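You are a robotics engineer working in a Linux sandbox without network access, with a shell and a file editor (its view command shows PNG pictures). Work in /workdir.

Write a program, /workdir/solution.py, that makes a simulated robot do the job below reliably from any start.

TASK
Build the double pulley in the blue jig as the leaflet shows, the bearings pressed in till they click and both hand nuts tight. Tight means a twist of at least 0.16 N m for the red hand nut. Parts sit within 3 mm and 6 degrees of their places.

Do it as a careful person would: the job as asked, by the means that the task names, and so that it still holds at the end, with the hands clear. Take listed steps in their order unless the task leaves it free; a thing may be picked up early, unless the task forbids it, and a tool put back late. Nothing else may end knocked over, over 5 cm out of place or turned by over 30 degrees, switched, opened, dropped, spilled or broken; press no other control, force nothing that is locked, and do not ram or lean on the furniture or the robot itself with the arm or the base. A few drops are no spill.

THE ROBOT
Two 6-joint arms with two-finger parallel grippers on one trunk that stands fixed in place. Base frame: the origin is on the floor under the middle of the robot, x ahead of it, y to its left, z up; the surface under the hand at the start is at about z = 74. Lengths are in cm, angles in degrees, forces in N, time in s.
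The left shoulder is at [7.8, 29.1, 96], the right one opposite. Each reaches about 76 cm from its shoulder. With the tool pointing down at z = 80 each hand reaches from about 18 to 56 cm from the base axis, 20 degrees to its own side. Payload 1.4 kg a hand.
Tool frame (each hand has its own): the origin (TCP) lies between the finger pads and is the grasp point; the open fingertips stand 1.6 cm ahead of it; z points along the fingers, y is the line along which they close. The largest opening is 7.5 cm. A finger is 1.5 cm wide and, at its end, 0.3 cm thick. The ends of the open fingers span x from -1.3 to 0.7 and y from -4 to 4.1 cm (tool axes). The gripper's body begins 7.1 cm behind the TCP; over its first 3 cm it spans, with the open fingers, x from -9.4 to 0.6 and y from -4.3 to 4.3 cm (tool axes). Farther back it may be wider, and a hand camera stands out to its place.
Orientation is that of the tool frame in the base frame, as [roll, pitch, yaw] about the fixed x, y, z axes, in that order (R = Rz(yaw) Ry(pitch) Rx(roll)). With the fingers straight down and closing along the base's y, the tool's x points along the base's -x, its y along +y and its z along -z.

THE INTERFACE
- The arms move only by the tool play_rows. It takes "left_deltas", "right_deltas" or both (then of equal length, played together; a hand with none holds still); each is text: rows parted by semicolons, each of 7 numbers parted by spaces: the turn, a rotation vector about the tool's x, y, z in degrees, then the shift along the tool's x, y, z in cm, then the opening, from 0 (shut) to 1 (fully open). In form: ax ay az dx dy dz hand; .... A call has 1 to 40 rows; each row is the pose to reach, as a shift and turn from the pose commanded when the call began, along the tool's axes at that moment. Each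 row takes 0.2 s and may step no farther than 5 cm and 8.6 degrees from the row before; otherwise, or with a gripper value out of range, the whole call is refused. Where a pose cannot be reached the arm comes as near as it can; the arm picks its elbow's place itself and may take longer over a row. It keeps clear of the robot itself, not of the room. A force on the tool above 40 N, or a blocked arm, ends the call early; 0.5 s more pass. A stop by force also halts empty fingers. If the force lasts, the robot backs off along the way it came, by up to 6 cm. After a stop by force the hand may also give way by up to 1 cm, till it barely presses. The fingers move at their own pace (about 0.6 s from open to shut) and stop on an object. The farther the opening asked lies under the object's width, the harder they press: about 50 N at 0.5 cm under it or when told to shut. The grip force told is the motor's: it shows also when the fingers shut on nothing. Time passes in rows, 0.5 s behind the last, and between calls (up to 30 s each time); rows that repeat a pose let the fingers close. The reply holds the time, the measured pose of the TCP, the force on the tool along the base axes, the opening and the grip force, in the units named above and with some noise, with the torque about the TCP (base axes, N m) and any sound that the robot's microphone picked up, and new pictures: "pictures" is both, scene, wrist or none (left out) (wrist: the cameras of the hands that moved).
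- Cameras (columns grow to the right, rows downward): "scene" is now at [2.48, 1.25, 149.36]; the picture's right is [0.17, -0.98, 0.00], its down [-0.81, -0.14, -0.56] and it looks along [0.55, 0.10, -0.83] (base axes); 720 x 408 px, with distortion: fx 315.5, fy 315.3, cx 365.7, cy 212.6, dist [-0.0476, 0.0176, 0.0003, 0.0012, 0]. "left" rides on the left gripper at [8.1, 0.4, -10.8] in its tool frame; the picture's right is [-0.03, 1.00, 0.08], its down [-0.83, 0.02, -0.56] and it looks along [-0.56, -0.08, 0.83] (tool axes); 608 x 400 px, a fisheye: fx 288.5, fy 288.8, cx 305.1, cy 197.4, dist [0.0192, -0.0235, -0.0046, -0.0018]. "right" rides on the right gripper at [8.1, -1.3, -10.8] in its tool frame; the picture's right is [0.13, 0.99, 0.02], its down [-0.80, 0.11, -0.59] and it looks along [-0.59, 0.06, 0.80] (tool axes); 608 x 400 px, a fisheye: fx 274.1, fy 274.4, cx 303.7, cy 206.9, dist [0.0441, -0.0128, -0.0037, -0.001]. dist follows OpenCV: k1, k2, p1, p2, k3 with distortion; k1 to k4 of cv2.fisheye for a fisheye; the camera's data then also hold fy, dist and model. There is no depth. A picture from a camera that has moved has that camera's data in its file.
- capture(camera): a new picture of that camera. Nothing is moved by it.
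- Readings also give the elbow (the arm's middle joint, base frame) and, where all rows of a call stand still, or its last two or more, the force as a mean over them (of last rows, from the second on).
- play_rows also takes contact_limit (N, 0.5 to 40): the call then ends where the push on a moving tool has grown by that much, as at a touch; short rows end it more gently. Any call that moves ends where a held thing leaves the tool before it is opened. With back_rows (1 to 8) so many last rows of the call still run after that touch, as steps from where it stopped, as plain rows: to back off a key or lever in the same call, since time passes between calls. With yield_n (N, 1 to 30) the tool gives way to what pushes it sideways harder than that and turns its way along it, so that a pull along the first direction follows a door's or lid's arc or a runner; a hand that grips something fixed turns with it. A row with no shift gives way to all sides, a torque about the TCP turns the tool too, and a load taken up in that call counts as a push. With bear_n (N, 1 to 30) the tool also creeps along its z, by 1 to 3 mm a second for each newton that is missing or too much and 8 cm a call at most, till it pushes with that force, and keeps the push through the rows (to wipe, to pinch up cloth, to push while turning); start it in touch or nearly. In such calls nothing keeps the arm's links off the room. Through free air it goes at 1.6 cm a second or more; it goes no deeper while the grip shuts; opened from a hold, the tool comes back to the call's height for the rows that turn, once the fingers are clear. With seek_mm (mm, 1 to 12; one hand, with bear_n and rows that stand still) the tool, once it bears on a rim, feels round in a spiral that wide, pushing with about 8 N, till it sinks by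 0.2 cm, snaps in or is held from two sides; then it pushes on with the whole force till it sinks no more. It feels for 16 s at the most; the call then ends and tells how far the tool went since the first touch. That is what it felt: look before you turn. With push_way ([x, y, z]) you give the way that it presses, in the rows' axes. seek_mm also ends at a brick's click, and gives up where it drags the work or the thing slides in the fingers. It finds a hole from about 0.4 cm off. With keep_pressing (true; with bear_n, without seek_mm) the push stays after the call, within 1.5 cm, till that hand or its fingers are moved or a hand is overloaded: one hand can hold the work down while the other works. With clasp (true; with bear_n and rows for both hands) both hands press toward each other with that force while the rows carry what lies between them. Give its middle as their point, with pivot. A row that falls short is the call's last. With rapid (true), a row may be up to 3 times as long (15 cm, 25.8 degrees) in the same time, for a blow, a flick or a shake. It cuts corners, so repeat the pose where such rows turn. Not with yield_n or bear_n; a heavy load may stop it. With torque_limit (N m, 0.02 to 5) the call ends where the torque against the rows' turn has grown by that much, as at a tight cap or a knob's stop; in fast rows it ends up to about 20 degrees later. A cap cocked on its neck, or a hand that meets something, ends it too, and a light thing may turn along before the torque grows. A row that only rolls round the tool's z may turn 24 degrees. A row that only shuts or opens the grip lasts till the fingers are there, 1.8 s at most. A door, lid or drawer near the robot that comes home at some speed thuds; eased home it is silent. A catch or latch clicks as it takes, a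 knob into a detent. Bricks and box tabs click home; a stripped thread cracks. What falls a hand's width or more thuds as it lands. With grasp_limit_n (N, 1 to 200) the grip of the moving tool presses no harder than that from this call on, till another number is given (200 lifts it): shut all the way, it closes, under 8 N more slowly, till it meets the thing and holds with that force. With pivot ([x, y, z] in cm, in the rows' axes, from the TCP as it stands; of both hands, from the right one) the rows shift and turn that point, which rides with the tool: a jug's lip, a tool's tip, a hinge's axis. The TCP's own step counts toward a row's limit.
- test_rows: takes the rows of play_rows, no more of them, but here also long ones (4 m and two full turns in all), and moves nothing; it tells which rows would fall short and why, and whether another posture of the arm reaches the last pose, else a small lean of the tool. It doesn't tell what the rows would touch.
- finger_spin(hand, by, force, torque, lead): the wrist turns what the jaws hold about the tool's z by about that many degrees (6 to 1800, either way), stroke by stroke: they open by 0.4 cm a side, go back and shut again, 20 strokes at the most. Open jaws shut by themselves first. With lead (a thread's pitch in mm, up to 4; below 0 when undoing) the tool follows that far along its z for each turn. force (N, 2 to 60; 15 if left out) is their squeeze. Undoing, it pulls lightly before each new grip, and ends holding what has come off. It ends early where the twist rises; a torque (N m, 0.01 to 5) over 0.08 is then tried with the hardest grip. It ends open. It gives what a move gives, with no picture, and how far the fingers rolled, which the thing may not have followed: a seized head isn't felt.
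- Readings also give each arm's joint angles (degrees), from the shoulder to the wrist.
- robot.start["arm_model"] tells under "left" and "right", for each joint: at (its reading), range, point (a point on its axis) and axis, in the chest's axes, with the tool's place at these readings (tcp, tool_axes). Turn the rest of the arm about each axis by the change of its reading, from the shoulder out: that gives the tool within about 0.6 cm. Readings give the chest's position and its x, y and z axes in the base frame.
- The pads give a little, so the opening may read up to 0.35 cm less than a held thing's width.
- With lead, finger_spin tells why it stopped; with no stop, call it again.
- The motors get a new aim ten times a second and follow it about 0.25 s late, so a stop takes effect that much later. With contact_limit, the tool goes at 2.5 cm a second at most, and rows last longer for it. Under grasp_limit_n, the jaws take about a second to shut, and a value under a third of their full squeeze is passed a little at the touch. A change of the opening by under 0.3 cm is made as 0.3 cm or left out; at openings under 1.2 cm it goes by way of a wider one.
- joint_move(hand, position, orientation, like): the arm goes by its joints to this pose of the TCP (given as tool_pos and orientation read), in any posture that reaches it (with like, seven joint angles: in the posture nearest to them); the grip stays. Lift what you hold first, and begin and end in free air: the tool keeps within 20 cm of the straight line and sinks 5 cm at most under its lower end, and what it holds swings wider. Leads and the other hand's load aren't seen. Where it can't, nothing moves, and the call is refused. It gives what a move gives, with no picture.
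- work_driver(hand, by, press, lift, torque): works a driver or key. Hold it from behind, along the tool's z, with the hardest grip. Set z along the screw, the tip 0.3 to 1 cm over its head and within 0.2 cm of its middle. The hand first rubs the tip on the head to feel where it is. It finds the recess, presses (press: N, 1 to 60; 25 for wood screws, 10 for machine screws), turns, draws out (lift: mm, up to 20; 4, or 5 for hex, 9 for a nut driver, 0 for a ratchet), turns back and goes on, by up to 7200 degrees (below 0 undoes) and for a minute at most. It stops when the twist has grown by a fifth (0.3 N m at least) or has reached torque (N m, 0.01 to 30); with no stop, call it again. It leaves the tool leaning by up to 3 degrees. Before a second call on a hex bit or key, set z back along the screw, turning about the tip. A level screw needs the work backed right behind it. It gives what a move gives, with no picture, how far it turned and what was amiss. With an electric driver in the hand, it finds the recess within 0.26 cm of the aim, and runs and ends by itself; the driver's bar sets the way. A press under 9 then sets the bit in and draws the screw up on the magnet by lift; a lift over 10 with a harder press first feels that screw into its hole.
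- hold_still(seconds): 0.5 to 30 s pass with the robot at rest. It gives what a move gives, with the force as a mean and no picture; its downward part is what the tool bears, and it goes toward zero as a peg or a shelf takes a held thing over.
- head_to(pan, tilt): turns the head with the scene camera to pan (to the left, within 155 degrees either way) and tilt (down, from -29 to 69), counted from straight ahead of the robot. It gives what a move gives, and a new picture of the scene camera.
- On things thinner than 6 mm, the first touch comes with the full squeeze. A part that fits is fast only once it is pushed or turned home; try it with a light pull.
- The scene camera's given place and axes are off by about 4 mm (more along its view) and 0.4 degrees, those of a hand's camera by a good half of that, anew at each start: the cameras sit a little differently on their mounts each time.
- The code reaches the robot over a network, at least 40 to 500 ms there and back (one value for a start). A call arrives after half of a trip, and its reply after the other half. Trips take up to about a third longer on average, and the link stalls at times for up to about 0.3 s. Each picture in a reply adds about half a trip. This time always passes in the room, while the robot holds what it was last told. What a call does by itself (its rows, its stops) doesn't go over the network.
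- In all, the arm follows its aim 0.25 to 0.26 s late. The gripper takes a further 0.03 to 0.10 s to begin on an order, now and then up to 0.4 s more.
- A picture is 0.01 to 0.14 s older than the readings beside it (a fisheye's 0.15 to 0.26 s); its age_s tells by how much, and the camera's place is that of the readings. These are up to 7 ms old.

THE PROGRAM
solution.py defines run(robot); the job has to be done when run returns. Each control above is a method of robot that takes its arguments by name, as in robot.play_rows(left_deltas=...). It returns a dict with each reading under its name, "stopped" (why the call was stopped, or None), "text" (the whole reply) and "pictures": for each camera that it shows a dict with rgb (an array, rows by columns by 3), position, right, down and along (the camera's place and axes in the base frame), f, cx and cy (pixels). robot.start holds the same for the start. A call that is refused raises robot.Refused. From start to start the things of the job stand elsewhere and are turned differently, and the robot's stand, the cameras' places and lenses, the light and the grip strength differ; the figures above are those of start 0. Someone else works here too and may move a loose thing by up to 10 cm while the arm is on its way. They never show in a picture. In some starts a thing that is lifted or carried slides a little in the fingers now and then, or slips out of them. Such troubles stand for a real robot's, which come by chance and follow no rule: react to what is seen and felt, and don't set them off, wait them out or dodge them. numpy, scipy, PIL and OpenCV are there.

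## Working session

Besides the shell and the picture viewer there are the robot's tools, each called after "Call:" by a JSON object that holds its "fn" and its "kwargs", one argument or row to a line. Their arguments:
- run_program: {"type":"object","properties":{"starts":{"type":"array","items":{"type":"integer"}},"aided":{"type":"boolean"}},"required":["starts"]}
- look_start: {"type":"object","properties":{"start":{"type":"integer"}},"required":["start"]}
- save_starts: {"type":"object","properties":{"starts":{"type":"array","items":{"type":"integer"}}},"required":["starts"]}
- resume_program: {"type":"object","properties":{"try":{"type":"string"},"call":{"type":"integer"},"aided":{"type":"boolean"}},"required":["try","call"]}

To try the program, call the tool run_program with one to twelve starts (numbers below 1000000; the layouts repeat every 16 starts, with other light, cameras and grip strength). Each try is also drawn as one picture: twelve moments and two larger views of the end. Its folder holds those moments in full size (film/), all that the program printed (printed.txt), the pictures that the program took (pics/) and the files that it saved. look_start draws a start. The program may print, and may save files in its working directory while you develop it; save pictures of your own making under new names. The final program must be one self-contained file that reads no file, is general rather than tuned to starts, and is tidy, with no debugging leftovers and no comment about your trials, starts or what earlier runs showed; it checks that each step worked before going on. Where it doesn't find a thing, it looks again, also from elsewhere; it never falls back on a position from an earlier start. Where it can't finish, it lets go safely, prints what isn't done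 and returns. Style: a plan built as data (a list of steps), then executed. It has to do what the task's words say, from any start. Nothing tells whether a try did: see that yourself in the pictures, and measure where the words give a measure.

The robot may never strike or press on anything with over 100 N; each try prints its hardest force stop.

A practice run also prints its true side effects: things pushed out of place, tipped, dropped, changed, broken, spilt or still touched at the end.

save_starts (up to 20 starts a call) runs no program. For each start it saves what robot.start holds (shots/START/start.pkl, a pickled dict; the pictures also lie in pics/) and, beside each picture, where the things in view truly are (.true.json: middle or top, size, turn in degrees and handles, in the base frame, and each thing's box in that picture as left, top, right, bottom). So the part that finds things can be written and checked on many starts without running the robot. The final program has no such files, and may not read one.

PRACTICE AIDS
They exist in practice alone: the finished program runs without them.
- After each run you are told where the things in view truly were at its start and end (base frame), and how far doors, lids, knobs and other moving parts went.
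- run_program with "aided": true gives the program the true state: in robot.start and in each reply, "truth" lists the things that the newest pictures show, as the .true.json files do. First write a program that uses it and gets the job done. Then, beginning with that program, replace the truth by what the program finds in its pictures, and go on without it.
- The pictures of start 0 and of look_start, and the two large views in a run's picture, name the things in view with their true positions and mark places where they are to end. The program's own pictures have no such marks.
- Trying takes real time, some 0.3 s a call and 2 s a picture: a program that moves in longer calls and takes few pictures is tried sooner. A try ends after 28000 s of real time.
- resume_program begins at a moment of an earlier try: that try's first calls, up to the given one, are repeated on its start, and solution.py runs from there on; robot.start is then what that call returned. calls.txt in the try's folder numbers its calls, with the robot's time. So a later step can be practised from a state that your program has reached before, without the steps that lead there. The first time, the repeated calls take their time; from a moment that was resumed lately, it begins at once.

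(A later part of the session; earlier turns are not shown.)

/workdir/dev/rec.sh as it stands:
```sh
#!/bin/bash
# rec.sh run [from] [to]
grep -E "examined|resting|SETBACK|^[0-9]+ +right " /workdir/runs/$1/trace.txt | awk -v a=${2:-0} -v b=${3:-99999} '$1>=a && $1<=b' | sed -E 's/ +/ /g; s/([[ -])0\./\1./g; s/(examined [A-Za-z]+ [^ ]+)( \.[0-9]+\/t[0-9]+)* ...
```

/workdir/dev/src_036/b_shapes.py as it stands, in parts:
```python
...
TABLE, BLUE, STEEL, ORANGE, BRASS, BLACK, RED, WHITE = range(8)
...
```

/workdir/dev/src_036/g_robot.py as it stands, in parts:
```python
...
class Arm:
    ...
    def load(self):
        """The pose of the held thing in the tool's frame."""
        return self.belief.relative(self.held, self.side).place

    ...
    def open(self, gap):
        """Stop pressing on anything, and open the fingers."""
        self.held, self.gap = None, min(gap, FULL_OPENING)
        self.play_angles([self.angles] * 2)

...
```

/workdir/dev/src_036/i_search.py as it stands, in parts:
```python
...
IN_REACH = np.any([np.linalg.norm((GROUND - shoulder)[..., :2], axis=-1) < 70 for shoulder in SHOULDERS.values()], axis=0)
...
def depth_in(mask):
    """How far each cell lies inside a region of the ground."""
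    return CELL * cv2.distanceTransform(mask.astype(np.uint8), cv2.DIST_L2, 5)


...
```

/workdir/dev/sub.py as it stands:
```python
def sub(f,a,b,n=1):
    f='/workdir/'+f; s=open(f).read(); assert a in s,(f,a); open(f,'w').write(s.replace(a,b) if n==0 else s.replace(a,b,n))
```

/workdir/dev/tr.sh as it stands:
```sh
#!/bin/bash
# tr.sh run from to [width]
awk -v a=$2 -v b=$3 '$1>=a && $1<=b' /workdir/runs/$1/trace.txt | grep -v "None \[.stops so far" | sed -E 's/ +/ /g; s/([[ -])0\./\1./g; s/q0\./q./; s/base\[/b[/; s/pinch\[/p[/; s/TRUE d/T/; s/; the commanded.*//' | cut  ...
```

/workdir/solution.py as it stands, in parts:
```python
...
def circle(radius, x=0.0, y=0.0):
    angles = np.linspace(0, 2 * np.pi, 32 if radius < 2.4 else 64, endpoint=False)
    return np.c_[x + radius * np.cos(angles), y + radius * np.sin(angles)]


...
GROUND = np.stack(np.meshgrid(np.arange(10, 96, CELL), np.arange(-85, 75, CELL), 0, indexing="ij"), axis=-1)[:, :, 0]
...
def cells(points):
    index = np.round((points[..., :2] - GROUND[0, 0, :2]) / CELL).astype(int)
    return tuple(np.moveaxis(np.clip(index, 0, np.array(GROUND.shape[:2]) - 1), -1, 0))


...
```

```bash
cd /workdir && dev/rec.sh 037_start19 | head -70; cat dev/p_slip2.py; cat dev/trace.py
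```

```text
50 SETBACK test drop stud1
61 examined True .79/t0 [53.12 -7.71 2.57] t0 T[.0 -.0 -.1] t0
61 right stud1 right cost 0 pitch 16 roll 0 rel 16 w .9
77 resting [40.00 -49.00 74.78] t0 pitch 16
96 examined True .70/t0 [40.10 -48.97 .00] t0 T[-.2 -.2 .2] t0
141 SETBACK test drop guar2
153 examined False .16/t85
167 examined True .79/t91 [33.26 -6.49 .57] t89 T[-.0 -.0 .2] t90
167 right guar2 right cost 10 pitch -29 roll 1 rel 60 w 4.15
180 resting [36.94 -7.08 74.95] t3 pitch 57
201 examined True .86/t180 [36.98 -7.02 .00] t0 T[-.1 -.1 .3] t0
251 SETBACK test drop bush4
263 examined False .12/t44
277 examined True .64/t113 [33.80 -18.17 1.50] t112 T[-.2 -.1 .4] t112
277 right bush4 right cost 12 pitch 32 roll -1 rel -80 w 1.62
292 resting [37.55 -7.54 75.88] t47 pitch -34
313 examined True .68/t1 [37.65 -8.79 .00] t0 T[-.2 -.1 .4] t0
382 SETBACK test drop whee5
394 examined True .68/t0 [52.69 -13.20 3.09] t0 T[-.1 -.2 .3] t0
443 SETBACK test drop bear11
455 examined True .68/t169 [52.52 -13.27 5.17] t11 T[-.1 -.2 .5] t10
569 examined False .01/t180
581 examined False .20/t11
599 examined False .08/t0
611 examined True .66/t149 [72.44 -15.70 .99] t31 T[20.0 -2.6 -4.1] t0
611 right spac7 right cost 72 pitch 49 roll 2 rel 80 w 1.78
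611 SETBACK no hand can get at the fallen spacer
625 examined True .71/t31 [72.59 -15.31 .87] t31 T[20.1 -2.2 -4.3] t0
625 right spac7 right cost 77 pitch 49 roll 3 rel 80 w 1.78
625 SETBACK no hand can get at the fallen spacer
639 examined True .66/t31 [72.35 -15.99 1.02] t32 T[19.9 -2.9 -4.1] t0
639 right spac7 right cost 56 pitch 48 roll 2 rel 80 w 1.78
644 SETBACK the spacer does not show between the fingers
658 examined True .71/t149 [72.10 -15.55 .44] t32 T[19.7 -2.7 -4.6] t0
658 right spac7 right cost 93 pitch 48 roll 3 rel 80 w 1.78
658 SETBACK no hand can get at the fallen spacer
672 examined True .70/t31 [72.12 -15.53 .41] t32 T[19.7 -2.6 -4.6] t0
672 right spac7 right cost 89 pitch 49 roll 1 rel 80 w 1.78
672 SETBACK no hand can get at the fallen spacer
686 examined True .71/t31 [72.36 -15.09 1.00] t32 T[19.9 -2.2 -4.0] t0
686 right spac7 right cost 50 pitch 48 roll 4 rel 80 w 1.78
707 SETBACK the fingers do not get round the spacer


# drop the chosen kinds once each just over their seats, a little off
_en=Fitter.enter; DROPS=[]
def enter(f,a,goal,mouth,depth):
    rs=np.random.default_rng(int(abs(f.belief.scale)*1e6)+REC.n)
    if KINDS.count(a.held.kind)>DROPS.count(a.held.kind):
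        DROPS.append(a.held.kind)
        a.glide(shifted(goal(mouth+rs.uniform(.3,2.5)),rs.normal(size=3)*[.3,.3,0])@inverse(a.load))
        a.gap=min(a.opening+1.5,7.5); a.play([a.command]*3); a.glide(shifted(a.place,3*Z),1.0); a.gap=0; a.play([a.command]*3)
        raise Setback('test drop '+nm(a.held))
    _en(f,a,goal,mouth,depth)
Fitter.enter=enter
_bp=build_plan
def build_plan(): return [s for s in _bp() if 'nut' not in s.text]
KINDS=(PLATE,GUARD,BUSH,WHEEL,BEARING,COVER,COVER)
TRIES=6


# ---- dev tracing ----
import pickle,time,sys,functools,os
np.set_printoptions(legacy='1.25',linewidth=220,formatter={'float':lambda v:f'{v:.2f}'})
class Rec:
    def __init__(s,robot): s.r=robot; s.start=robot.start; s.Refused=robot.Refused; s.log=[]; s.n=0; s.views={}
    def __getattr__(s,name):
        def f(**kw):
            try: r=getattr(s.r,name)(**kw)
            except s.Refused as e: s.log.append((name,kw,str(e))); raise
            s.n+=1; s.log.append((name,kw,{**r,'pictures':{c:{k:v for k,v in p.items() if k!='rgb'} for c,p in (r.get('pictures') or {}).items()}}))
            extra=[l for l in r['text'].split('\n') if not l.startswith(('left_','right_','left joints','right joints','clock','chest','head pan','taken','played','stops so far'))]
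            if extra or r.get('stopped'): T('   >>',name,r.get('stopped'),extra)
            return r
        return f
REC=None; TF=None
def T(*a): print(REC.n,*a,file=TF,flush=True)
def nm(t): return t.kind.name.split()[0][:4]+str(t.unknowns.start//6-11)
def _wrap(cls,name,before=None,after=None):
    old=getattr(cls,name)
    @functools.wraps(old)
    def f(self,*a,**k):
        if before: before(self,*a,**k)
        r=old(self,*a,**k)
        if after: after(r,self,*a,**k)
        return r
    setattr(cls,name,f)
def _keep(v): REC.views[REC.n]=(v.camera,[(t.kind.name,v.solids([t])[0][1],v.seen.get(t) and v.seen[t].quality) for t in v.belief.known()],v.arm and (inverse(v.eye().place)@v.arm.place,v.arm.opening,v.belief.scale))
TN={PLATE:'studded side plate',GUARD:'orange cable guard',COVER:'drilled side plate',BUSH:'brass bush',WHEEL:'black pulley wheel',SPACER:'white spacer',BEARING:'ball bearing',NUT:'red hand nut'}
def _true(b,t):
    c=apply(b.place(t),[0,0,t.kind.height/2*b.scale]); ts=[u for u in REC.log[-1][2].get('truth',[]) if u['name']==TN.get(t.kind)]
    if not ts: return ''
    u=min(ts,key=lambda u:np.linalg.norm(c-u['centre'])); d=c-u['centre']
    return f"TRUE d[{d[0]:.1f} {d[1]:.1f} {d[2]:.1f}] t{u.get('tilt')}"
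def _follow(r,v,t,*a,**k):
    _keep(v); b=v.belief; s=v.seen.get(t); f=sys._getframe(2); who=[]
    while f and len(who)<1:
        if not f.f_code.co_name.startswith(('watch','f','passed')) or f.f_code.co_name in('fit',): who.append(f.f_code.co_name)
        f=f.f_back
    base=FIT.base; P=b.relative(t,base if t is not base else FIT.workplace.jig).place; H=b.relative(t,v.camera).place; A=v.arm.place; d=apply(A,PINCH)-b.place(t)[:3,3]; fw=unit(np.cross(A[:3,1],Z))
    T(f"  {who[0][:8]:8s} {v.camera[0]} {nm(t)}",f"q{s.quality:.2f}/{s.surprise:.1f}/{s.count}" if s else 'UNSEEN','' if v.shows(t) else 'NO',f"base{P[:3,3]/b.scale} y{heading(P[:3,0]):.1f} t{tilt(P):.1f} pinch{np.array([d@fw,d@A[:3,1],d[2]])} op{v.arm.opening:.2f} F{v.arm.sensed('wrist_force')[2]:.0f}",_true(b,t),*[f'!{nm(o)}:{x.quality:.2f}/{x.surprise:.0f}' for o,x in v.seen.items() if x and o is not t and not v.shows(o) and x.count>30])
_wrap(View,'follow',after=_follow)
_wrap(Workplace,'review',after=lambda r,w,v,*a,**k:(_keep(v),any(t.missing for t in w.parts) and T('  missing',[nm(t) for t in w.parts if t.missing])))
_wrap(Chart,'find',after=lambda r,c,t:t.missing or c.view.camera=='scene' and REC.n<6 or T('  found',nm(t),c.belief.place(t)[:3,3]))
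def _take(f,c):
    A=f.belief.place(c.thing)@c.hold; B=c.goal@c.hold
    T(f" take {nm(c.thing)} {c.side} cost {c.cost:.1f} pitch {np.degrees(np.arcsin(-A[2,0])):.0f} roll {np.degrees(np.arcsin(A[2,1])):.0f} at {A[:2,3]} q",f.belief.angles_for(c.side,A).round().astype(int),f"to {B[:2,3]}",f.belief.angles_for(c.side,B).round().astype(int))
_wrap(Fitter,'take',before=_take)
_wrap(Planner,'sweep',after=lambda r,*a:T('  sweep',a[-1],r))
_wrap(Fitter,'stroke',after=lambda r,f,a,n,*m:T(f"  stroke {'TIGHT' if r else 'STOP' if n in f.snug else ''} M{a.twist}"))
_co=carry_out
def carry_out(fitter,step):
    global FIT; FIT=fitter; T('STEP',step.text,f'cpu {time.process_time():.0f} scale {fitter.belief.scale:.3f}'); return _co(fitter,step)
_wrap(Setback,'__init__',before=lambda s,m:T('SETBACK',m))
_run=run
def run(robot):
    global REC,TF
    REC=Rec(robot); TF=open('trace.txt','w')
    try: _run(REC)
    finally: pickle.dump((REC.log,REC.views,{**robot.start,'pictures':{}}),open('log.pkl','wb'))
_wrap(Arm,'rub',before=lambda *a,**k:T('  rub'))
_wrap(Arm,'push',after=lambda r,a,p,m:T('  push',m,r))
_wrap(Workplace,'examine',before=lambda w,t,p:(T('  examine',nm(t),p[:3,3]),TRIALS.clear()),after=lambda r,w,t,p:T('  examined',r,*[f'{q:.2f}/t{tilt(P):.0f}' for q,P in sorted(TRIALS[-10:],key=lambda x:-x[0])[:6]],*([w.belief.relative(t,None).place[:3,3],f't{tilt(w.belief.place(t)):.0f}',_true(w.belief,t)] if r else [])))
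TRIALS=[]
_wrap(Workplace,'trial',after=lambda r,*a:TRIALS.append(r))
_lp=lying_poses
def lying_poses(kind,point,charts,scale):
    import copy,types
    b=charts[0].belief; vs=[]
    for c in charts:
        v=c.view; vs.append(dict(camera=v.camera,picture={**vars(v.picture),'rgb':v.picture.rgb.astype(np.float16)},mount=v.mount,kept=v.kept.place,opening=v.arm.opening))
    B={**vars(b),'things':[(t.kind.name,t.unknowns,t.local,b.things.index(t.carrier) if isinstance(t.carrier,Thing) else t.carrier,t.missing) for t in b.things]}
    pickle.dump((kind.name,point,vs,B,np.packbits(charts[0].area),REC.log[-1][2].get('truth')),open(f'ex{REC.n}.pkl','wb'))
    return _lp(kind,point,charts,scale)
_wrap(Planner,'resting',after=lambda r,p,a:T(f"  resting {r[:3,3]} t{tilt(r):.0f} pitch {pitch_of(r@inverse(a.load)):.0f}",p.belief.angles_for(a.side,r@inverse(a.load)).round().astype(int)))
_wrap(Planner,'righting',after=lambda c,p,t:T(f"  right {nm(t)} {c.side} cost {c.cost:.0f}",*([f"pitch {pitch_of(c.goal@c.hold):.0f} roll {np.degrees(np.arcsin((c.goal@c.hold)[2,1])):.0f} rel {pitch_of(c.hold):.0f} w {c.grip.width}"] if c.side else [])))
```

```bash
cd /workdir && dev/tr.sh 037_start19 515 612 170 | head -70; python3 - <<'E'
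import pickle
log,views,start=pickle.load(open('/workdir/runs/037_start19/log.pkl','rb'))
last={}
n=0
for name,kw,r in log:
    if isinstance(r,str): continue
    n+=1
    s=[(tuple(round(x) for x in u['centre']),u.get('tilt')) for u in r.get('truth',[]) if u['name']=='white spacer']
    for k in s:
        if k not in last: last[k]=n; print(n,name,k)
E
```

```text
515 look r bear6 q.75/1.3/79 b[-4.67 .03 2.75] y69.9 t1.5 p[.21 .17 1.87] op2.82 F2 T[-.0 -.1 .4] t0
517 look r bear6 q.78/1.5/78 b[-4.67 .03 2.74] y69.7 t2.0 p[.20 .07 2.35] op2.82 F1 T[-.0 -.1 .4] t0
519 look r bear6 q.74/1.8/56 b[-4.67 .03 2.73] y69.7 t2.5 p[.11 .14 1.93] op1.43 F3 T[-.0 -.1 .3] t0
521 look r bear6 q.76/1.3/65 b[-4.67 .03 2.74] y69.5 t2.6 p[.16 .10 2.15] op1.43 F-0 T[-.0 -.1 .4] t0
523 look r bear6 q.70/1.6/66 b[-4.67 .03 2.73] y69.5 t2.7 p[.35 .01 1.94] op1.43 F1 T[-.0 -.1 .4] t0
527 >> play_rows None ['heard: snap']
528 push 40 True
531 confirm r bear6 q.75/1.7/61 b[-4.64 -.04 2.71] y69.8 t1.3 p[.33 -.02 7.91] op2.82 F0 T[-.1 -.1 .4] t0
531 STEP put the first spacer on cpu 202 scale .983
531 take spac12 right cost .1 pitch 15 roll 0 at [38.17 .11] q [44 45 91 27 1 2] to [52.32 -12.86] [21 54 60 58 13 62]
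533 take r spac12 q.83/1.5/78 b[-9.14 -14.34 -1.96] y83.8 t0.1 p[-.15 .02 11.93] op3.52 F0 T[-.1 -.1 .4] t0
533 missing ['spac7']
535 close_in r spac12 q.81/2.6/110 b[-9.09 -14.39 -1.96] y84.0 t0.1 p[-.10 .11 2.47] op3.52 F-2 T[-.1 -.1 .4] t0 !jig0:0.39/4
537 close_in r spac12 q.68/1.7/117 b[-9.10 -14.40 -1.96] y84.1 t0.1 p[-.14 -.02 .85] op3.52 F-1 T[-.1 -.1 .4] t0
539 close_in r spac12 q.74/1.4/118 b[-9.07 -14.38 -1.96] y84.5 t0.1 p[-.08 -.03 .99] op3.52 F0 T[-.1 -.1 .4] t0
541 grasp r spac12 q.77/1.2/82 b[-9.02 -14.34 -1.96] y84.8 t0.5 p[-.10 .05 1.02] op1.71 F-0 T[-.1 -.2 .4] t0
543 take r spac12 q.74/1.5/81 b[-9.06 -14.33 1.10] y84.7 t0.7 p[-.12 .03 1.00] op1.71 F0 T[-.1 -.0 .4] t0
546 fit r spac12 q.60/1.4/82 b[4.28 -.19 9.79] y61.8 t8.0 p[.02 -.04 1.05] op1.71 F-1 T[-.2 -.1 .4] t1
548 enter r spac12 q.55/2.2/81 b[4.80 -.11 6.87] y62.6 t0.1 p[-.14 -.07 1.05] op1.71 F-2 T[-.1 -.3 .3] t9
550 enter r spac12 q.72/1.7/58 b[4.51 .01 5.28] y59.3 t2.0 p[-.17 -.08 1.04] op1.71 F0 T[-.1 -.1 .3] t9
552 slide_do r spac12 q.76/2.9/47 b[4.59 .05 3.69] y59.6 t1.8 p[-.18 -.04 1.04] op1.71 F0 T[-.1 -.2 .3] t7
555 confirm r spac12 q.75/1.3/65 b[4.66 .04 3.71] y59.8 t1.1 p[-.29 -.26 6.67] op3.51 F0 T[-.1 -.1 .5] t0
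555 STEP put the second spacer on cpu 208 scale .983
557 missing ['spac7']
557 examine spac7 [49.94 28.48 74.81]
569 examined False .01/t180 .01/t180 .01/t0 .01/t0 .01/t180 .01/t180
569 examine spac7 [45.45 21.00 74.84]
581 examined False .20/t11 .19/t44 .18/t135 .17/t170 .17/t10 .14/t11
585 missing ['spac7']
588 missing ['spac7']
588 examine spac7 [58.60 -7.95 75.08]
599 examined False .08/t0 .08/t0 .08/t180 .08/t180 .08/t0 .08/t0
599 examine spac7 [72.05 -15.41 75.03]
611 examined True .66/t149 .66/t149 .62/t31 .61/t149 .61/t149 .61/t31 [72.44 -15.70 .99] t31 T[20.0 -2.6 -4.1] t0
611 right spac7 right cost 72 pitch 49 roll 2 rel 80 w 1.78
611 SETBACK no hand can get at the fallen spacer
1 play_rows ((38, 0, 75), 0)
1 play_rows ((36, -20, 75), 0)
249 play_rows ((20, -28, 32), 75)
250 play_rows ((10, -30, 1), 0)
542 play_rows ((38, 0, 78), 0)
544 play_rows ((38, 0, 86), 0)
545 play_rows ((53, -13, 87), 1)
547 play_rows ((53, -13, 84), 9)
549 play_rows ((53, -13, 82), 9)
551 play_rows ((53, -13, 81), 7)
553 play_rows ((53, -13, 81), 0)
698 play_rows ((53, -13, 81), 6)
```

```bash
cd /workdir && dev/tr.sh 037_start19 232 252 170 | head -30; python3 - <<'E'
import pickle
log,views,start=pickle.load(open('/workdir/runs/037_start19/log.pkl','rb'))
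n=0
for name,kw,r in log:
    if isinstance(r,str): continue
    n+=1
    if 243<=n<=251:
        print(n,name,r.get('clock'),r.get('right_tool_pos'),[(u['name'][:7],u['centre'],u.get('tilt')) for u in r.get('truth',[]) if u['name'] in('white spacer','brass bush')])
E
ls runs/037_start19/pics | tail -80 | head -50 | tr '\n' ' '
```

```text
232 close_in r bush4 q.73/1.3/172 b[-17.49 -5.75 -1.96] y83.0 t0.0 p[-.13 .24 3.59] op3.45 F-0 T[-.0 -.0 .3] t0
234 close_in r bush4 q.71/1.2/182 b[-17.47 -5.72 -1.97] y83.3 t0.1 p[-.16 .20 1.90] op3.45 F-0 T[.0 -.0 .3] t0
236 close_in r bush4 q.72/1.3/183 b[-17.46 -5.72 -1.97] y83.8 t0.1 p[-.12 .23 1.83] op3.45 F-1 T[.0 -.0 .3] t0
238 close_in r bush4 q.75/1.3/182 b[-17.46 -5.74 -1.97] y83.9 t0.1 p[-.16 .05 1.71] op3.45 F0 T[.0 -.0 .3] t0
240 close_in r bush4 q.73/1.3/182 b[-17.45 -5.74 -1.97] y83.9 t0.1 p[-.02 .13 1.95] op3.45 F0 T[.0 -.0 .3] t0
242 grasp r bush4 q.73/1.6/140 b[-17.54 -5.84 -1.97] y84.1 t0.7 p[-.01 .01 1.96] op1.53 F0 T[.0 -.1 .3] t0
244 take r bush4 q.76/3.3/145 b[-17.36 -6.00 .63] y83.3 t2.1 p[.06 .07 1.99] op1.53 F0 T[.1 -.1 .3] t1
247 fit r bush4 q.81/3.6/145 b[4.33 -.23 9.35] y59.7 t0.8 p[.02 -.00 1.99] op1.53 F-0 T[-.1 -.2 .4] t1
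250 >> play_rows None ['heard: thud']
251 SETBACK test drop bush4
252 examine bush4 [52.65 -13.12 77.30]
243 play_rows 531.6 [46.28, 9.1, 80.53] [('brass b', [50.3, 13.5, 75.7], 0), ('white s', [38.5, 0.4, 75.1], 0), ('brass b', [46.7, 8.6, 78.3], 1), ('white s', [35.8, -20.0, 75.1], 0)]
244 capture None None [('brass b', [50.3, 13.5, 75.7], 0), ('white s', [38.5, 0.4, 75.1], 0), ('brass b', [46.7, 8.6, 78.3], 1), ('white s', [35.8, -20.0, 75.1], 0)]
245 play_rows 535.1 [46.19, 8.93, 89.3] [('brass b', [50.3, 13.5, 75.7], 0), ('white s', [38.5, 0.4, 75.1], 0), ('brass b', [46.6, 8.5, 86.9], 1), ('white s', [35.8, -20.0, 75.1], 0)]
246 play_rows 538.3 [52.23, -12.64, 88.83] [('brass b', [50.3, 13.5, 75.7], 0), ('white s', [38.5, 0.4, 75.1], 0), ('brass b', [52.5, -12.7, 86.8], 1), ('white s', [35.8, -20.0, 75.1], 0)]
247 capture None None [('brass b', [50.3, 13.5, 75.7], 0), ('white s', [38.5, 0.4, 75.1], 0), ('brass b', [52.5, -12.7, 86.8], 1), ('white s', [35.8, -20.0, 75.1], 0)]
248 play_rows 540.6 [52.03, -12.93, 87.9] [('brass b', [50.3, 13.5, 75.7], 0), ('white s', [38.5, 0.4, 75.1], 0), ('brass b', [52.4, -13.2, 85.9], 2), ('white s', [35.8, -20.0, 75.1], 0)]
249 play_rows 542.0 [52.12, -13.05, 87.89] [('brass b', [50.3, 13.5, 75.7], 0), ('white s', [38.5, 0.4, 75.1], 0), ('brass b', [33.1, -18.3, 75.8], 109), ('white s', [19.7, -28.3, 31.7], 75)]
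250 play_rows 544.1 [52.1, -12.96, 90.92] [('brass b', [50.3, 13.5, 75.7], 0), ('white s', [38.5, 0.4, 75.1], 0), ('brass b', [33.2, -18.6, 75.7], 112), ('white s', [10.0, -30.5, 1.1], 0)]
251 play_rows 545.5 [52.1, -12.97, 90.9] [('brass b', [50.3, 13.5, 75.7], 0), ('white s', [38.5, 0.4, 75.1], 0), ('brass b', [33.2, -18.6, 75.7], 112), ('white s', [10.0, -30.5, 1.1], 0)]
644_scene.json 644_scene.png 645_scene.json 645_scene.png 648_right.json 648_right.png 652_right.json 652_right.png 656_right.json 656_right.png 660_right.json 660_right.png 664_right.json 664_right.png 668_right.json 668_right.png 672_right.json 672_right.png 675_right.json 675_right.png 679_right.json 679_right.png 683_right.json 683_right.png 686_right.json 686_right.png 689_right.json 689_right.png 693_right.json 693_right.png 697_right.json 697_right.png 701_right.json 701_right.png 703_right.json 703_right.png 706_right.json 706_right.png 709_right.json 709_right.png 713_right.json 713_right.png 717_right.json 717_right.png 720_right.json 720_right.png 723_right.json 723_right.png 727_right.json 727_right.png 
```

View /workdir/runs/037_start19/pics/686_right.png

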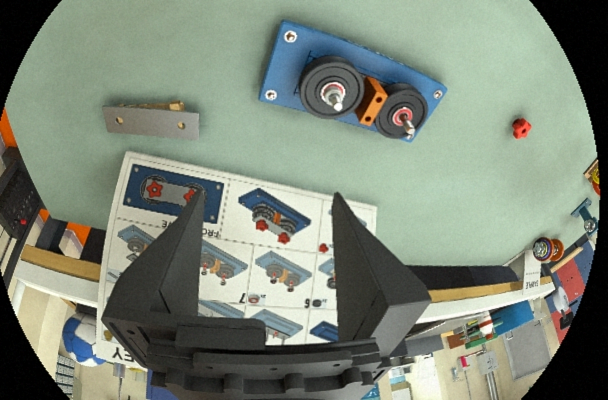

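```bash
cd /workdir && cat src/i_search.py src/h_eyes.py
```

```text
# --------------------------------------------------------------------------------------
# Searching a picture for things whose place is not known.
# --------------------------------------------------------------------------------------

CELL = 0.25
GROUND = np.stack(np.meshgrid(np.arange(10, 96, CELL), np.arange(-85, 75, CELL), 0, indexing="ij"), axis=-1)[:, :, 0]
BEFORE_ROBOT = (np.abs(GROUND[..., :2] - [52, -5]) < [18, 45]).all(axis=-1)
IN_REACH = np.any([np.linalg.norm((GROUND - shoulder)[..., :2], axis=-1) < 70 for shoulder in SHOULDERS.values()], axis=0)


def blurred(image, width):
    return cv2.GaussianBlur(np.asarray(image, np.float32), (0, 0), width / CELL)


def depth_in(mask):
    """How far each cell lies inside a region of the ground."""
    return CELL * cv2.distanceTransform(mask.astype(np.uint8), cv2.DIST_L2, 5)


def cells(points):
    index = np.round((points[..., :2] - GROUND[0, 0, :2]) / CELL).astype(int)
    return tuple(np.moveaxis(np.clip(index, 0, np.array(GROUND.shape[:2]) - 1), -1, 0))


def ramp(values, zero, one):
    return np.clip((values - zero) / (one - zero), 0, 1)


def stencils(kind, yaw):
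    """Weights for the mean over a kind's footprint, and for that over a ring around it."""
    outline = kind.outline @ turn(Z, yaw)[:2, :2].T / CELL
    half = int(np.abs(outline).max() + 3 / CELL)
    inside = cv2.fillPoly(np.zeros((2 * half + 1,) * 2, np.uint8), [np.int32(16 * (outline[:, ::-1] + half))], 1, shift=4)
    ring = np.abs(depth_in(inside == 0) - 0.9 - 0.35 * kind.waist) < 0.4
    return np.float32(inside / inside.sum()), np.float32(ring / ring.sum())


class Chart:
    """A picture laid out flat on the table top, with its colours measured against the bare table's."""

    def __init__(self, view, area):
        self.view, self.belief, self.area, self.eye = view, view.belief, area, view.eye().place
        points = apply(inverse(self.eye), GROUND + self.belief.table * Z)
        pixels, self.rays = view.picture.project(points), unit(points)
        self.shown = view.picture.contains(pixels) & (points[..., 2] > 0) & (self.rays @ self.eye[2, :3] < -0.35)
        self.hide(view.gripper())
        known = view.solids([thing for thing in self.belief.things if not thing.missing])
        distance, _, material, _ = cast(known, self.rays.reshape(-1, 3))
        self.distance = np.minimum(distance.reshape(self.shown.shape) * self.belief.scale, np.linalg.norm(points, axis=-1))
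        self.backdrop = np.where(self.shown, material.reshape(self.shown.shape), -1)
        self.hide(known)
        colours = np.log(view.picture.colours(pixels) + 15)
        red, green, blue = np.moveaxis(colours - self.table_colours(colours), -1, 0)
        light, red, yellow = (red + green + blue) / 3, red - green, green - blue
        tint = np.hypot(red, yellow)
        self.bare = (blurred(tint, 0.3) < 0.05) & (np.abs(light + 0.17) < 0.25) & self.shown
        dark = ramp(light, -0.2, -0.45) * ramp(tint, 0.35, 0.25)
        grey = ramp(red - yellow + 0.2 * np.maximum(light, 0), 0.04, 0.09) * ramp(tint, 0.35, 0.25)
        steel = grey * ramp(light, -0.9, -0.7)
        self.hues = {
            BLUE: ramp(-red - yellow, 0.15, 0.4),
            RED: ramp(red - 0.3 * yellow, 0.25, 0.6),
            ORANGE: ramp(red, 0.15, 0.35) * ramp(yellow, 0.0, 0.15),
            BRASS: ramp(yellow, 0.06, 0.2) * ramp(red - yellow, 0.15, 0.0),
            BLACK: dark * grey, STEEL: steel, WHITE: steel,
        }
        self.cues = {
            JIG: self.hues[BLUE], WHEEL: dark, NUT: self.hues[RED], GUARD: self.hues[ORANGE],
            PLATE: steel, COVER: steel, BUSH: self.hues[BRASS],
            BEARING: ramp(red, 0.03, 0.15) * ramp(blurred(red - yellow, 0.6), -0.02, 0.03),
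            SPACER: ramp(np.maximum(light + red - yellow, np.abs(light - blurred(light, 1))), 0.04, 0.15) * ramp(tint, 0.3, 0.15),
        }

    def table_colours(self, colours):
        """The colour that bare table has, or would have, in each cell: that of the large even patches near by."""
        changes = np.linalg.norm(np.gradient(blurred(colours, 0.3), axis=(0, 1)), axis=(0, 3))
        even = self.shown & (changes < 3.5 * np.percentile(np.r_[changes[self.shown & self.area], 0], 30))
        count, patches = cv2.connectedComponents(cv2.erode(np.uint8(even), None), connectivity=4)
        within = np.bincount(patches[self.area & (patches > 0)], minlength=count)
        plain = (within == within.max()) | (within > np.maximum(100 / CELL ** 2, 0.6 * np.bincount(patches.ravel())))
        sums = np.dstack([colours, np.ones(patches.shape)]) * plain[patches, None]
        sums = blurred(sums, 3.0) + 0.01 * sums.mean(axis=(0, 1))
        return sums[..., :3] / sums[..., 3:]

    def covered(self, solids):
        return (cast(solids, self.rays.reshape(-1, 3))[1] >= 0).reshape(self.shown.shape)

    def hide(self, solids):
        self.shown &= depth_in(~self.covered(solids)) > 0.3

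    def table_top(self, fringe):
        """The bare table and what lies on it, without the floor or anything large, nor the fringe of these."""
        strange = ~self.bare & self.shown
        large = depth_in(depth_in(strange) < 7) < 7.5
        for _ in range(int(fringe / CELL)):
            large |= strange & (depth_in(~large) < 1.5 * CELL)
        _, regions = cv2.connectedComponents(np.uint8(~large & (depth_in(~self.bare) < 12)))
        return regions == 1 + np.bincount(regions[self.area & self.bare], minlength=2)[1:].argmax()

    def against(self, kind):
        """What speaks against a kind when it shows around it: its own colour, or for small parts anything at all."""
        return np.float32(self.shown * np.maximum(self.cues[kind], 1.3 * ~self.bare * (kind.reach < 1.5)))

    def spots(self, kind, heights):
        """The few upright poses, at given heights over the table, at which the colours suit a kind best."""
        yaws, cue = np.arange(0, kind.period or 1, 10), np.float32(self.cues[kind] * self.shown)
        scores = np.array([cv2.filter2D(cue, -1, footprint) - 0.7 * cv2.filter2D(self.against(kind), -1, ring)
                           for footprint, ring in (stencils(kind, yaw) for yaw in yaws)])
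        best = blurred(scores.max(axis=0), 0.1 + 0.15 * kind.waist ** 2) * self.area
        eye = self.eye[:3, 3] - self.belief.table * Z
        for _ in range(4):
            cell = np.unravel_index(best.argmax(), best.shape)
            if best[cell] < 0.2:
                return
            for height in heights:
                position = GROUND[cell] + (eye - GROUND[cell]) * (height + kind.waist) / eye[2] - kind.waist * Z
                for yaw in [yaws[scores[(..., *cell)].argmax()]] if kind.reach > 5 else yaws[::2]:
                    yield pose(position, turn(Z, yaw))
            best[np.linalg.norm(GROUND - GROUND[cell], axis=-1) < 1 + min(kind.reach, 3)] = 0

    def merit(self, thing, spot):
        """How well a thing, fitted near a spot, explains the edges and the colours there."""
        with self.belief.supposing():
            self.belief.lay(thing, spot)
            self.view.track(thing)
            away = depth_in(~self.covered(self.view.solids([thing])))
        inside, ring, sighting = away == 0, np.abs(away - 0.8) < 0.4, self.view.seen[thing]
        colours = ((self.cues[thing.kind] * self.shown * self.area)[inside].sum() / (1 + (0.3 + 0.7 * self.shown)[inside].sum())
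                   - self.against(thing.kind)[ring].sum() / (1 + self.shown[ring].sum()))
        edges = (sighting.quality * sighting.count + 0.4 * 30) / (sighting.count + 30) if sighting else 0.3
        return min(colours, 0.65) + edges

    def find(self, thing):
        """Put a missing thing where it shows best, if it shows well enough anywhere."""
        heights = {0, thing.kind.raised}
        if thing.local is not None:
            heights = [min(heights, key=lambda height: abs(height - self.belief.relative(thing, None).place[2, 3]))]
        spots = list(self.spots(thing.kind, heights))
        merits = [self.merit(thing, spot) for spot in spots]
        self.view.seen[thing] = None
        if spots and max(merits) > (0.85 if thing.kind.faint and thing.kind.reach < 2 else 1.05):
            self.belief.lay(thing, spots[np.argmax(merits)])
            self.view.track(thing)
            self.hide(self.view.solids([thing]))
            thing.missing = False

    def find_missing(self):
        for kind in self.cues:
            for thing in sorted(self.belief.things, key=lambda thing: thing.local is None):
                if thing.kind is kind and thing.missing:
                    self.find(thing)

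    def telling(self, own):
        """The cells in which nothing else is expected that looks like one of some materials."""
        alike = (np.linalg.norm(TINTS[:, None] - TINTS[own], axis=-1) < 0.15) & ((SHADES[:, None] < 0) == (SHADES[own] < 0))
        return np.where(self.backdrop == TABLE, self.area, np.isin(self.backdrop, np.flatnonzero(~alike.any(axis=1))))

    def likeness(self, kind):
        """How far each cell shows a kind's materials, be it before the jig or the pulley; NaN where there is no telling."""
        own = [prism.material for prism in kind.prisms]
        unchanged = sum(self.hues[material] * (depth_in(self.backdrop != material) < 0.5) for material in (BLUE, BLACK))
        likeness = np.max([self.hues[material] for material in own], axis=0) * np.maximum(1 - unchanged, 0)
        return np.where(depth_in(self.telling(own)) > 0.3, likeness, np.nan)

    def blobs(self, kind):
        """The few points at which something unknown has a kind's colours and about its size."""
        likeness, size = np.nan_to_num(self.likeness(kind)), min(kind.reach, 2.5)
        scores = blurred(likeness, 0.5 * size) - blurred(likeness, 1.5 * size)
        scores *= (self.area | (self.backdrop > TABLE)) & IN_REACH
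        for _ in range(2):
            cell = np.unravel_index(scores.argmax(), scores.shape)
            if scores[cell] > 0.2:
                yield apply(self.eye, self.rays[cell] * (self.distance[cell] - 0.7 * size))
            scores[np.linalg.norm(GROUND - GROUND[cell], axis=-1) < 2 + kind.reach] = 0

    def agreement(self, thing):
        """How far a thing shows its own colour where it is taken to be."""
        solids, material = self.view.solids([thing]), thing.kind.prisms[-1].material
        aside = np.linalg.norm(np.cross(self.rays, apply(solids[0][1], thing.kind.middle)), axis=-1)
        near = aside < aside.min() + thing.kind.reach + 1
        distance, _, materials, _ = cast(solids, self.rays[near])
        shown = (materials == material) & (distance * self.belief.scale < self.distance[near]) & self.telling([material])[near]
        return (self.hues[material][near][shown].sum() + 2) / (shown.sum() + 4)

    def overlap(self, likeness, rims, margin):
        """For many sets of a thing's rim points: how far the likeness is high within them, and low a margin outside."""
        eye, ways = self.eye[:3, 3], circle(1.0)[::2]

        def flat(points):
            return (eye + (points - eye) * (eye[2] - self.belief.table) / np.maximum(eye[2] - points[..., 2:], 1))[..., :2]

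        def along(corners):
            return np.array([corners + share * (np.roll(corners, -1, axis=1) - corners) for share in (0.15, 0.5, 0.85)])

        hull = np.take_along_axis(rims, (flat(rims) @ ways.T).argmax(axis=1)[..., None], axis=1)
        within, outside = along(0.75 * hull + 0.25 * hull.mean(axis=1, keepdims=True)), along(flat(hull) + margin * ways)
        inner = cells(flat(within))
        in_front = np.linalg.norm(within - eye, axis=-1) < self.distance[inner] + 0.3
        steps = np.where(in_front, np.minimum(likeness[inner], 0.8), 0.25) - likeness[cells(outside)]
        return np.average(steps.mean(axis=0), axis=1, weights=np.linalg.norm(outside[2] - outside[0], axis=-1))


def lying_poses(kind, point, charts, scale):
    """Poses near a point, any way up, at which a kind covers its colours in several charts; the best first."""
    margin = 0.25 + 0.05 * kind.reach
    likenesses = [blurred(np.nan_to_num(chart.likeness(kind), nan=0.3), margin) for chart in charts]
    bulk = kind.rims[kind.rims[:, 2] < 3 * kind.waist]
    rims, random, count = (bulk - kind.middle) * scale, np.random.default_rng(0), 80
    middles, axes = np.tile(point, (count, 1)), Rotation.from_quat(random.normal(size=(count, 4))).as_matrix()
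    scores = np.full(count, -np.inf)
    for stride in np.geomspace(1.0, 0.05, 250):
        steps = stride * random.normal(size=(2, count, 3))
        moved, turned = middles + steps[0], Rotation.from_rotvec(steps[1] / 2).as_matrix() @ axes
        points = moved[:, None] + rims @ turned.transpose(0, 2, 1)
        trial = np.mean([chart.overlap(likeness, points, margin) for chart, likeness in zip(charts, likenesses)], axis=0)
        trial -= 0.05 * np.square(moved - point).sum(axis=1) / (1 + kind.reach) ** 2
        better = trial > scores
        scores[better], middles[better], axes[better] = trial[better], moved[better], turned[better]
    return [pose(middles[index], axes[index]) @ pose(-kind.middle * scale) for index in np.argsort(-scores)]


# --------------------------------------------------------------------------------------
# Looking: every picture refines the belief by the known things in it.
# --------------------------------------------------------------------------------------

CLEAREST_FIRST = [NUT, WHEEL, GUARD, JIG, BUSH, PLATE, BEARING, SPACER, COVER]


class View:
    """A new picture, tied to the belief about the camera that took it."""

    def __init__(self, body, camera):
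        self.belief, self.camera, self.arm = body.belief, camera, body.arms.get(camera)
        self.picture = Picture(body.call("capture", camera=camera)["pictures"][camera])
        self.mount = inverse(self.arm.reading) @ self.picture.reported if self.arm else self.picture.reported
        self.seen, self.kept = {}, None
        if self.arm and not self.arm.mount_is_known and not self.arm.held:
            self.track_fingers()

    def mounted(self):
        return Estimate(self.mount) @ self.belief.adjusted(np.eye(4), self.belief.mounts[self.camera])

    def eye(self):
        if self.kept:
            return self.belief.frame(None) @ self.kept
        return self.belief.frame(self.camera) @ self.mounted() if self.arm else self.mounted()

    def keep(self):
        """Tie the picture to the table, so that it stays good when the arm moves on."""
        self.kept = Estimate(inverse(self.belief.place(None)) @ self.eye().place)

    def expected(self, thing):
        return self.belief.unscaled(self.eye().inverse() @ self.belief.frame(thing))

    def solids(self, things):
        eye, scale = inverse(self.eye().place), self.belief.scale
        places = [eye @ self.belief.place(thing) for thing in things]
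        return [(thing.kind.prisms, pose(place[:3, 3] / scale, place[:3, :3])) for thing, place in zip(things, places)]

    def gripper(self):
        if not self.arm:
            return []
        return gripper_solids(inverse(self.mounted().place), self.arm.opening, self.belief.scale)

    def sight(self, thing):
        expected = self.expected(thing)
        others = self.solids([other for other in self.belief.known() if other is not thing]) + self.gripper()
        return sight(self.picture, thing.kind.prisms, expected.place, self.belief.doubt(expected), others)

    def shows(self, thing, surprise=6.5):
        sighting = self.seen.get(thing)
        return bool(sighting) and sighting.quality > (0.35 if thing.kind.faint else 0.4) and sighting.surprise < surprise

    def misses(self, thing):
        """Whether a thing should be in plain view but does not show."""
        return bool(self.seen.get(thing)) and self.seen[thing].count > 40 and not self.shows(thing, surprise=9)

    def track(self, thing):
        """Look for a thing where it should be, and learn from it if it is there."""
        sighting = self.seen[thing] = self.sight(thing)
        if self.shows(thing):
            self.belief.learn(sighting.rows @ self.expected(thing).slope, sighting.values)

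    def track_all(self, but=None):
        for thing in sorted(self.belief.known(), key=lambda thing: CLEAREST_FIRST.index(thing.kind)):
            if thing is not but:
                self.track(thing)

    def follow(self, thing, stir, about=None):
        """Track all things, last one that has likely stirred a little and may have been jolted far more."""
        self.track_all(but=thing)
        self.belief.unsettle(thing, stir, about)
        calm = self.sight(thing)
        with self.belief.supposing():
            self.belief.unsettle(thing, 10 * stir, about)
            jolted = self.sight(thing)
        if calm and jolted and jolted.quality > 0.48:
            if jolted.quality * jolted.count > (1.12 if calm.surprise < 5 else 0.98) * calm.quality * calm.count:
                self.belief.unsettle(thing, 10 * stir, about)
        self.track(thing)

    def align(self):
        """Track all things while the camera's pose is still vague: begin with the one that makes the rest fit best."""
        merits = {}
        for anchor in self.belief.known():
            if anchor.kind.reach > 2:
                with self.belief.supposing():
                    self.track(anchor)
                    if self.shows(anchor):
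                        self.track_all(but=anchor)
                        merits[anchor] = sum(self.seen[thing].quality - 0.4 for thing in self.seen if self.shows(thing))
        if not merits:
            raise Setback(f"the {self.camera} camera shows none of the known things")
        anchor = max(merits, key=merits.get)
        self.track(anchor)
        self.track_all(but=anchor)

    def track_fingers(self):
        """Learn how the camera sits on the gripper from where the fingertips show."""
        (fronts, place), _ = gripper_solids(np.eye(4), self.arm.opening, 1.0)
        tips = [Prism(BLACK, front.starts[front.starts[:, 1] > -2], 0.6, 0.65, shows="top") for front in fronts[1:]]
        expected = self.eye().inverse() @ self.belief.frame(self.camera) @ Estimate(place)
        sighting = sight(self.picture, tips, expected.place, self.belief.doubt(expected), [])
        if sighting and sighting.quality > 0.43 and sighting.surprise < 6.5:
            self.belief.learn(sighting.rows @ expected.slope, sighting.values)
            self.arm.mount_is_known = True
```

```bash
cd /workdir/dev && python3 - <<'E'
import pickle,numpy as np,glob,cv2,sys
sys.path.insert(0,'/workdir')
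import solution as S
ims=[]
for run in ['037_start19','037_start21','037_start18','037_start23','036_start20','036_start22','036_start25']:
    fs=sorted(glob.glob(f'/workdir/runs/{run}/ex*.pkl'))
    if not fs: continue
    import __main__
    for k in dir(S): setattr(__main__,k,getattr(S,k)) if not k.startswith('__') else 0
    d=pickle.load(open(fs[0],'rb'))
    a=np.unpackbits(d[4])[:S.GROUND.shape[0]*S.GROUND.shape[1]].reshape(S.GROUND.shape[:2])
    im=np.dstack([a*200]*3).astype(np.uint8)
    c=S.cells(np.array([72.05,-15.4])); cv2.circle(im,(int(c[1]),int(c[0])),4,(0,0,255),-1)
    ims.append(cv2.resize(im[::-1,::-1],None,fx=.6,fy=.6))
ims=ims[:6]
cv2.imwrite('v0.png',np.vstack([np.hstack(ims[:3]),np.hstack(ims[3:6])]))
E
```

```text
(no output)
```

View /workdir/dev/v0.png

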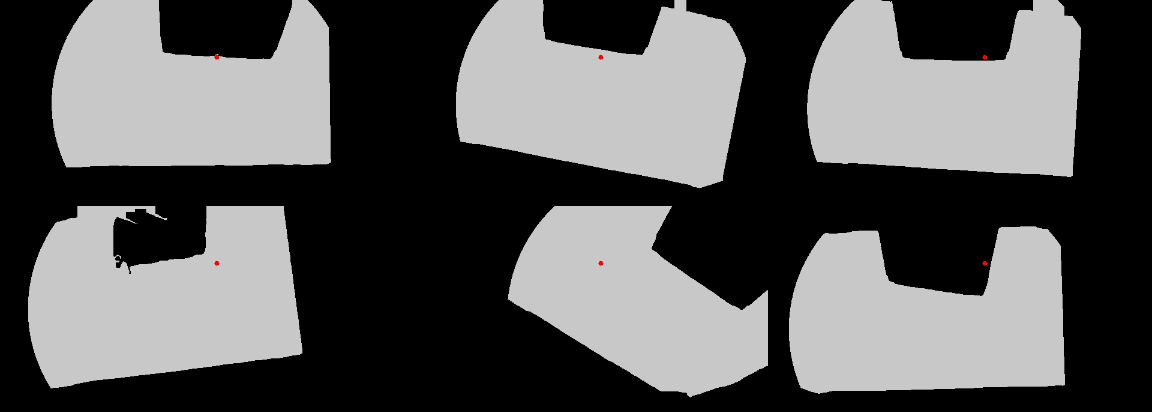

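View /workdir/runs/037_start19/pics/645_scene.png

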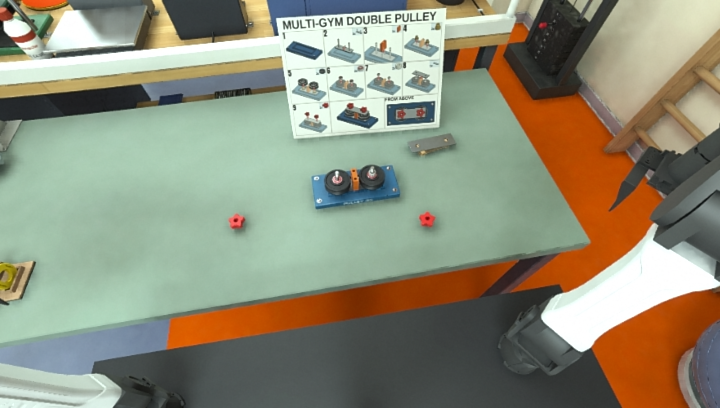

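```bash
cd /workdir/dev && python3 - <<'E'
from sub import sub
sub('src/i_search.py','scores *= (self.area | (self.backdrop > TABLE)) & IN_REACH','scores *= ((depth_in(self.area) > 1.5) | (self.backdrop > TABLE)) & IN_REACH')
E
cd ..; dev/rec.sh 037_start21 | head -70; echo; dev/rec.sh 037_start18 | head -60
```

```text
61 SETBACK test drop stud1
72 examined True .69/t0 [51.95 -17.10 1.70] t1 T[.5 -.1 -.2] t0
94 SETBACK test drop guar2
106 examined False .13/t87
120 examined True .76/t89 [41.34 -20.48 .60] t89 T[.2 .0 .1] t90
120 right guar2 right cost 32 pitch 26 roll 1 rel 116 w 4.15
131 resting [41.34 5.11 76.49] t90 pitch 51
154 examined True .76/t89 [38.73 7.83 .69] t89 T[.1 -.1 .2] t90
154 right guar2 left cost 13 pitch -9 roll 0 rel 80 w 4.15
165 resting [39.45 7.04 75.40] t24 pitch 57
186 examined True .76/t89 [39.79 6.78 .69] t89 T[-.0 .0 .2] t90
186 right guar2 left cost 14 pitch -5 roll 0 rel 84 w 4.15
199 resting [39.34 7.08 75.46] t27 pitch 58
220 examined True .74/t89 [38.86 7.71 .66] t89 T[-.0 -.0 .3] t90
220 right guar2 left cost 13 pitch -9 roll 0 rel 80 w 4.15
231 resting [39.43 7.03 75.50] t24 pitch 56
252 examined True .75/t89 [39.04 7.44 .67] t89 T[-.0 .0 .4] t90
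252 right guar2 left cost 13 pitch -9 roll 0 rel 80 w 4.15
263 resting [39.30 6.87 75.52] t24 pitch 56
271 SETBACK a fallen part does not stand up
284 examined True .77/t89 [39.51 6.68 .67] t89 T[-.1 .0 .4] t90
284 right guar2 left cost 20 pitch 7 roll 0 rel 96 w 4.15
297 resting [39.66 7.69 75.68] t40 pitch 57
318 examined True .73/t90 [40.25 4.67 .70] t90 T[-.1 .0 .4] t90
318 right guar2 left cost 8 pitch 46 roll -0 rel -44 w 4.15
331 resting [39.91 6.37 75.30] t5 pitch -39
352 examined True .79/t180 [40.01 6.31 .00] t0 T[-.1 .0 .3] t0
400 SETBACK test drop bush4
412 examined True .55/t89 [49.77 -21.12 3.53] t89 T[.2 .1 .4] t90
412 right bush4 right cost 8 pitch 53 roll 3 rel -36 w 1.62
425 resting [38.41 -1.03 75.41] t5 pitch -32
446 examined True .66/t1 [38.77 -.96 .00] t0 T[-.0 .0 .3] t0
512 SETBACK test drop whee10
524 examined True .59/t1 [50.64 -20.92 2.97] t1 T[.1 .3 .3] t0
603 SETBACK test drop bear6
615 examined False .14/t95
629 examined True .55/t94 [46.93 -12.01 1.08] t87 T[-.1 .1 .2] t90
629 right bear6 left cost 11 pitch 47 roll -1 rel -40 w 2.45
652 SETBACK the fingers do not get round the bearing
668 examined True .60/t91 [46.99 -12.00 1.10] t86 T[-.0 .1 .2] t90
668 right bear6 left cost 12 pitch 46 roll -4 rel -40 w 2.45
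691 SETBACK the fingers do not get round the bearing
707 examined True .60/t92 [46.95 -11.98 1.09] t83 T[-.1 .1 .3] t90
707 right bear6 left cost 14 pitch 31 roll 1 rel -52 w 2.45
730 SETBACK the fingers do not get round the bearing
746 examined True .53/t89 [46.27 -11.47 1.12] t89 T[.1 .2 .2] t90
746 right bear6 right cost 65 pitch 20 roll 33 rel 108 w 2.45
746 SETBACK no hand can get at the fallen bearing
760 examined True .52/t89 [46.28 -11.48 1.11] t89 T[.1 .1 .2] t90
760 right bear6 right cost 65 pitch 20 roll 33 rel 108 w 2.45
760 SETBACK no hand can get at the fallen bearing

61 SETBACK test drop stud1
73 examined True .74/t0 [50.81 -1.00 1.92] t0 T[-.6 -.8 -.2] t0
95 SETBACK test drop guar2
110 examined True .77/t127 [50.18 -1.31 3.89] t53 T[-.8 -.7 .0] t53
110 right guar2 right cost 5 pitch 24 roll -8 rel -28 w 4.15
121 resting [43.02 -20.51 73.51] t1 pitch -28
142 examined True .80/t180 [42.83 -20.55 .00] t0 T[-.8 -.7 -.1] t0
188 SETBACK test drop bush4
200 examined True .66/t1 [50.28 -5.56 2.45] t1 T[-.7 -.7 .0] t0
247 SETBACK test drop whee10
259 examined True .61/t0 [50.41 -5.64 3.14] t0 T[-.7 -.8 -.1] t0
266 SETBACK the wheel does not show between the fingers
280 examined True .76/t2 [39.63 10.13 .00] t0 T[-.6 -.7 .0] t0
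337 SETBACK test drop bear11
349 examined True .64/t178 [50.36 -5.60 4.70] t2 T[-.7 -.7 .1] t0
475 SETBACK the drilled plate does not show between the fingers
487 examined True .66/t179 [57.55 -21.46 1.14] t1 T[-.8 -1.0 .0] t0
508 SETBACK test drop dril3
518 examined True .62/t21 [50.57 -1.01 8.05] t21 T[-.7 -.8 .1] t20
518 right dril3 left cost 25 pitch 14 roll 21 rel 12 w 4.32
535 resting [43.00 23.00 73.75] t1 pitch 12
556 examined True .79/t180 [43.24 22.97 .00] t0 T[-.5 -.6 .1] t0
574 SETBACK test drop dril3
586 examined True .65/t179 [50.47 -1.65 8.31] t1 T[-.6 -.7 .1] t0
586 right dril3 right cost 4 pitch 24 roll -1 rel 24 w 4.32
596 resting [35.50 -22.00 73.92] t1 pitch 24
616 examined True .82/t179 [35.70 -21.87 .00] t0 T[-.8 -.8 .1] t0
637 SETBACK the fingers do not get round the drilled plate
658 SETBACK the fingers do not get round the drilled plate
```

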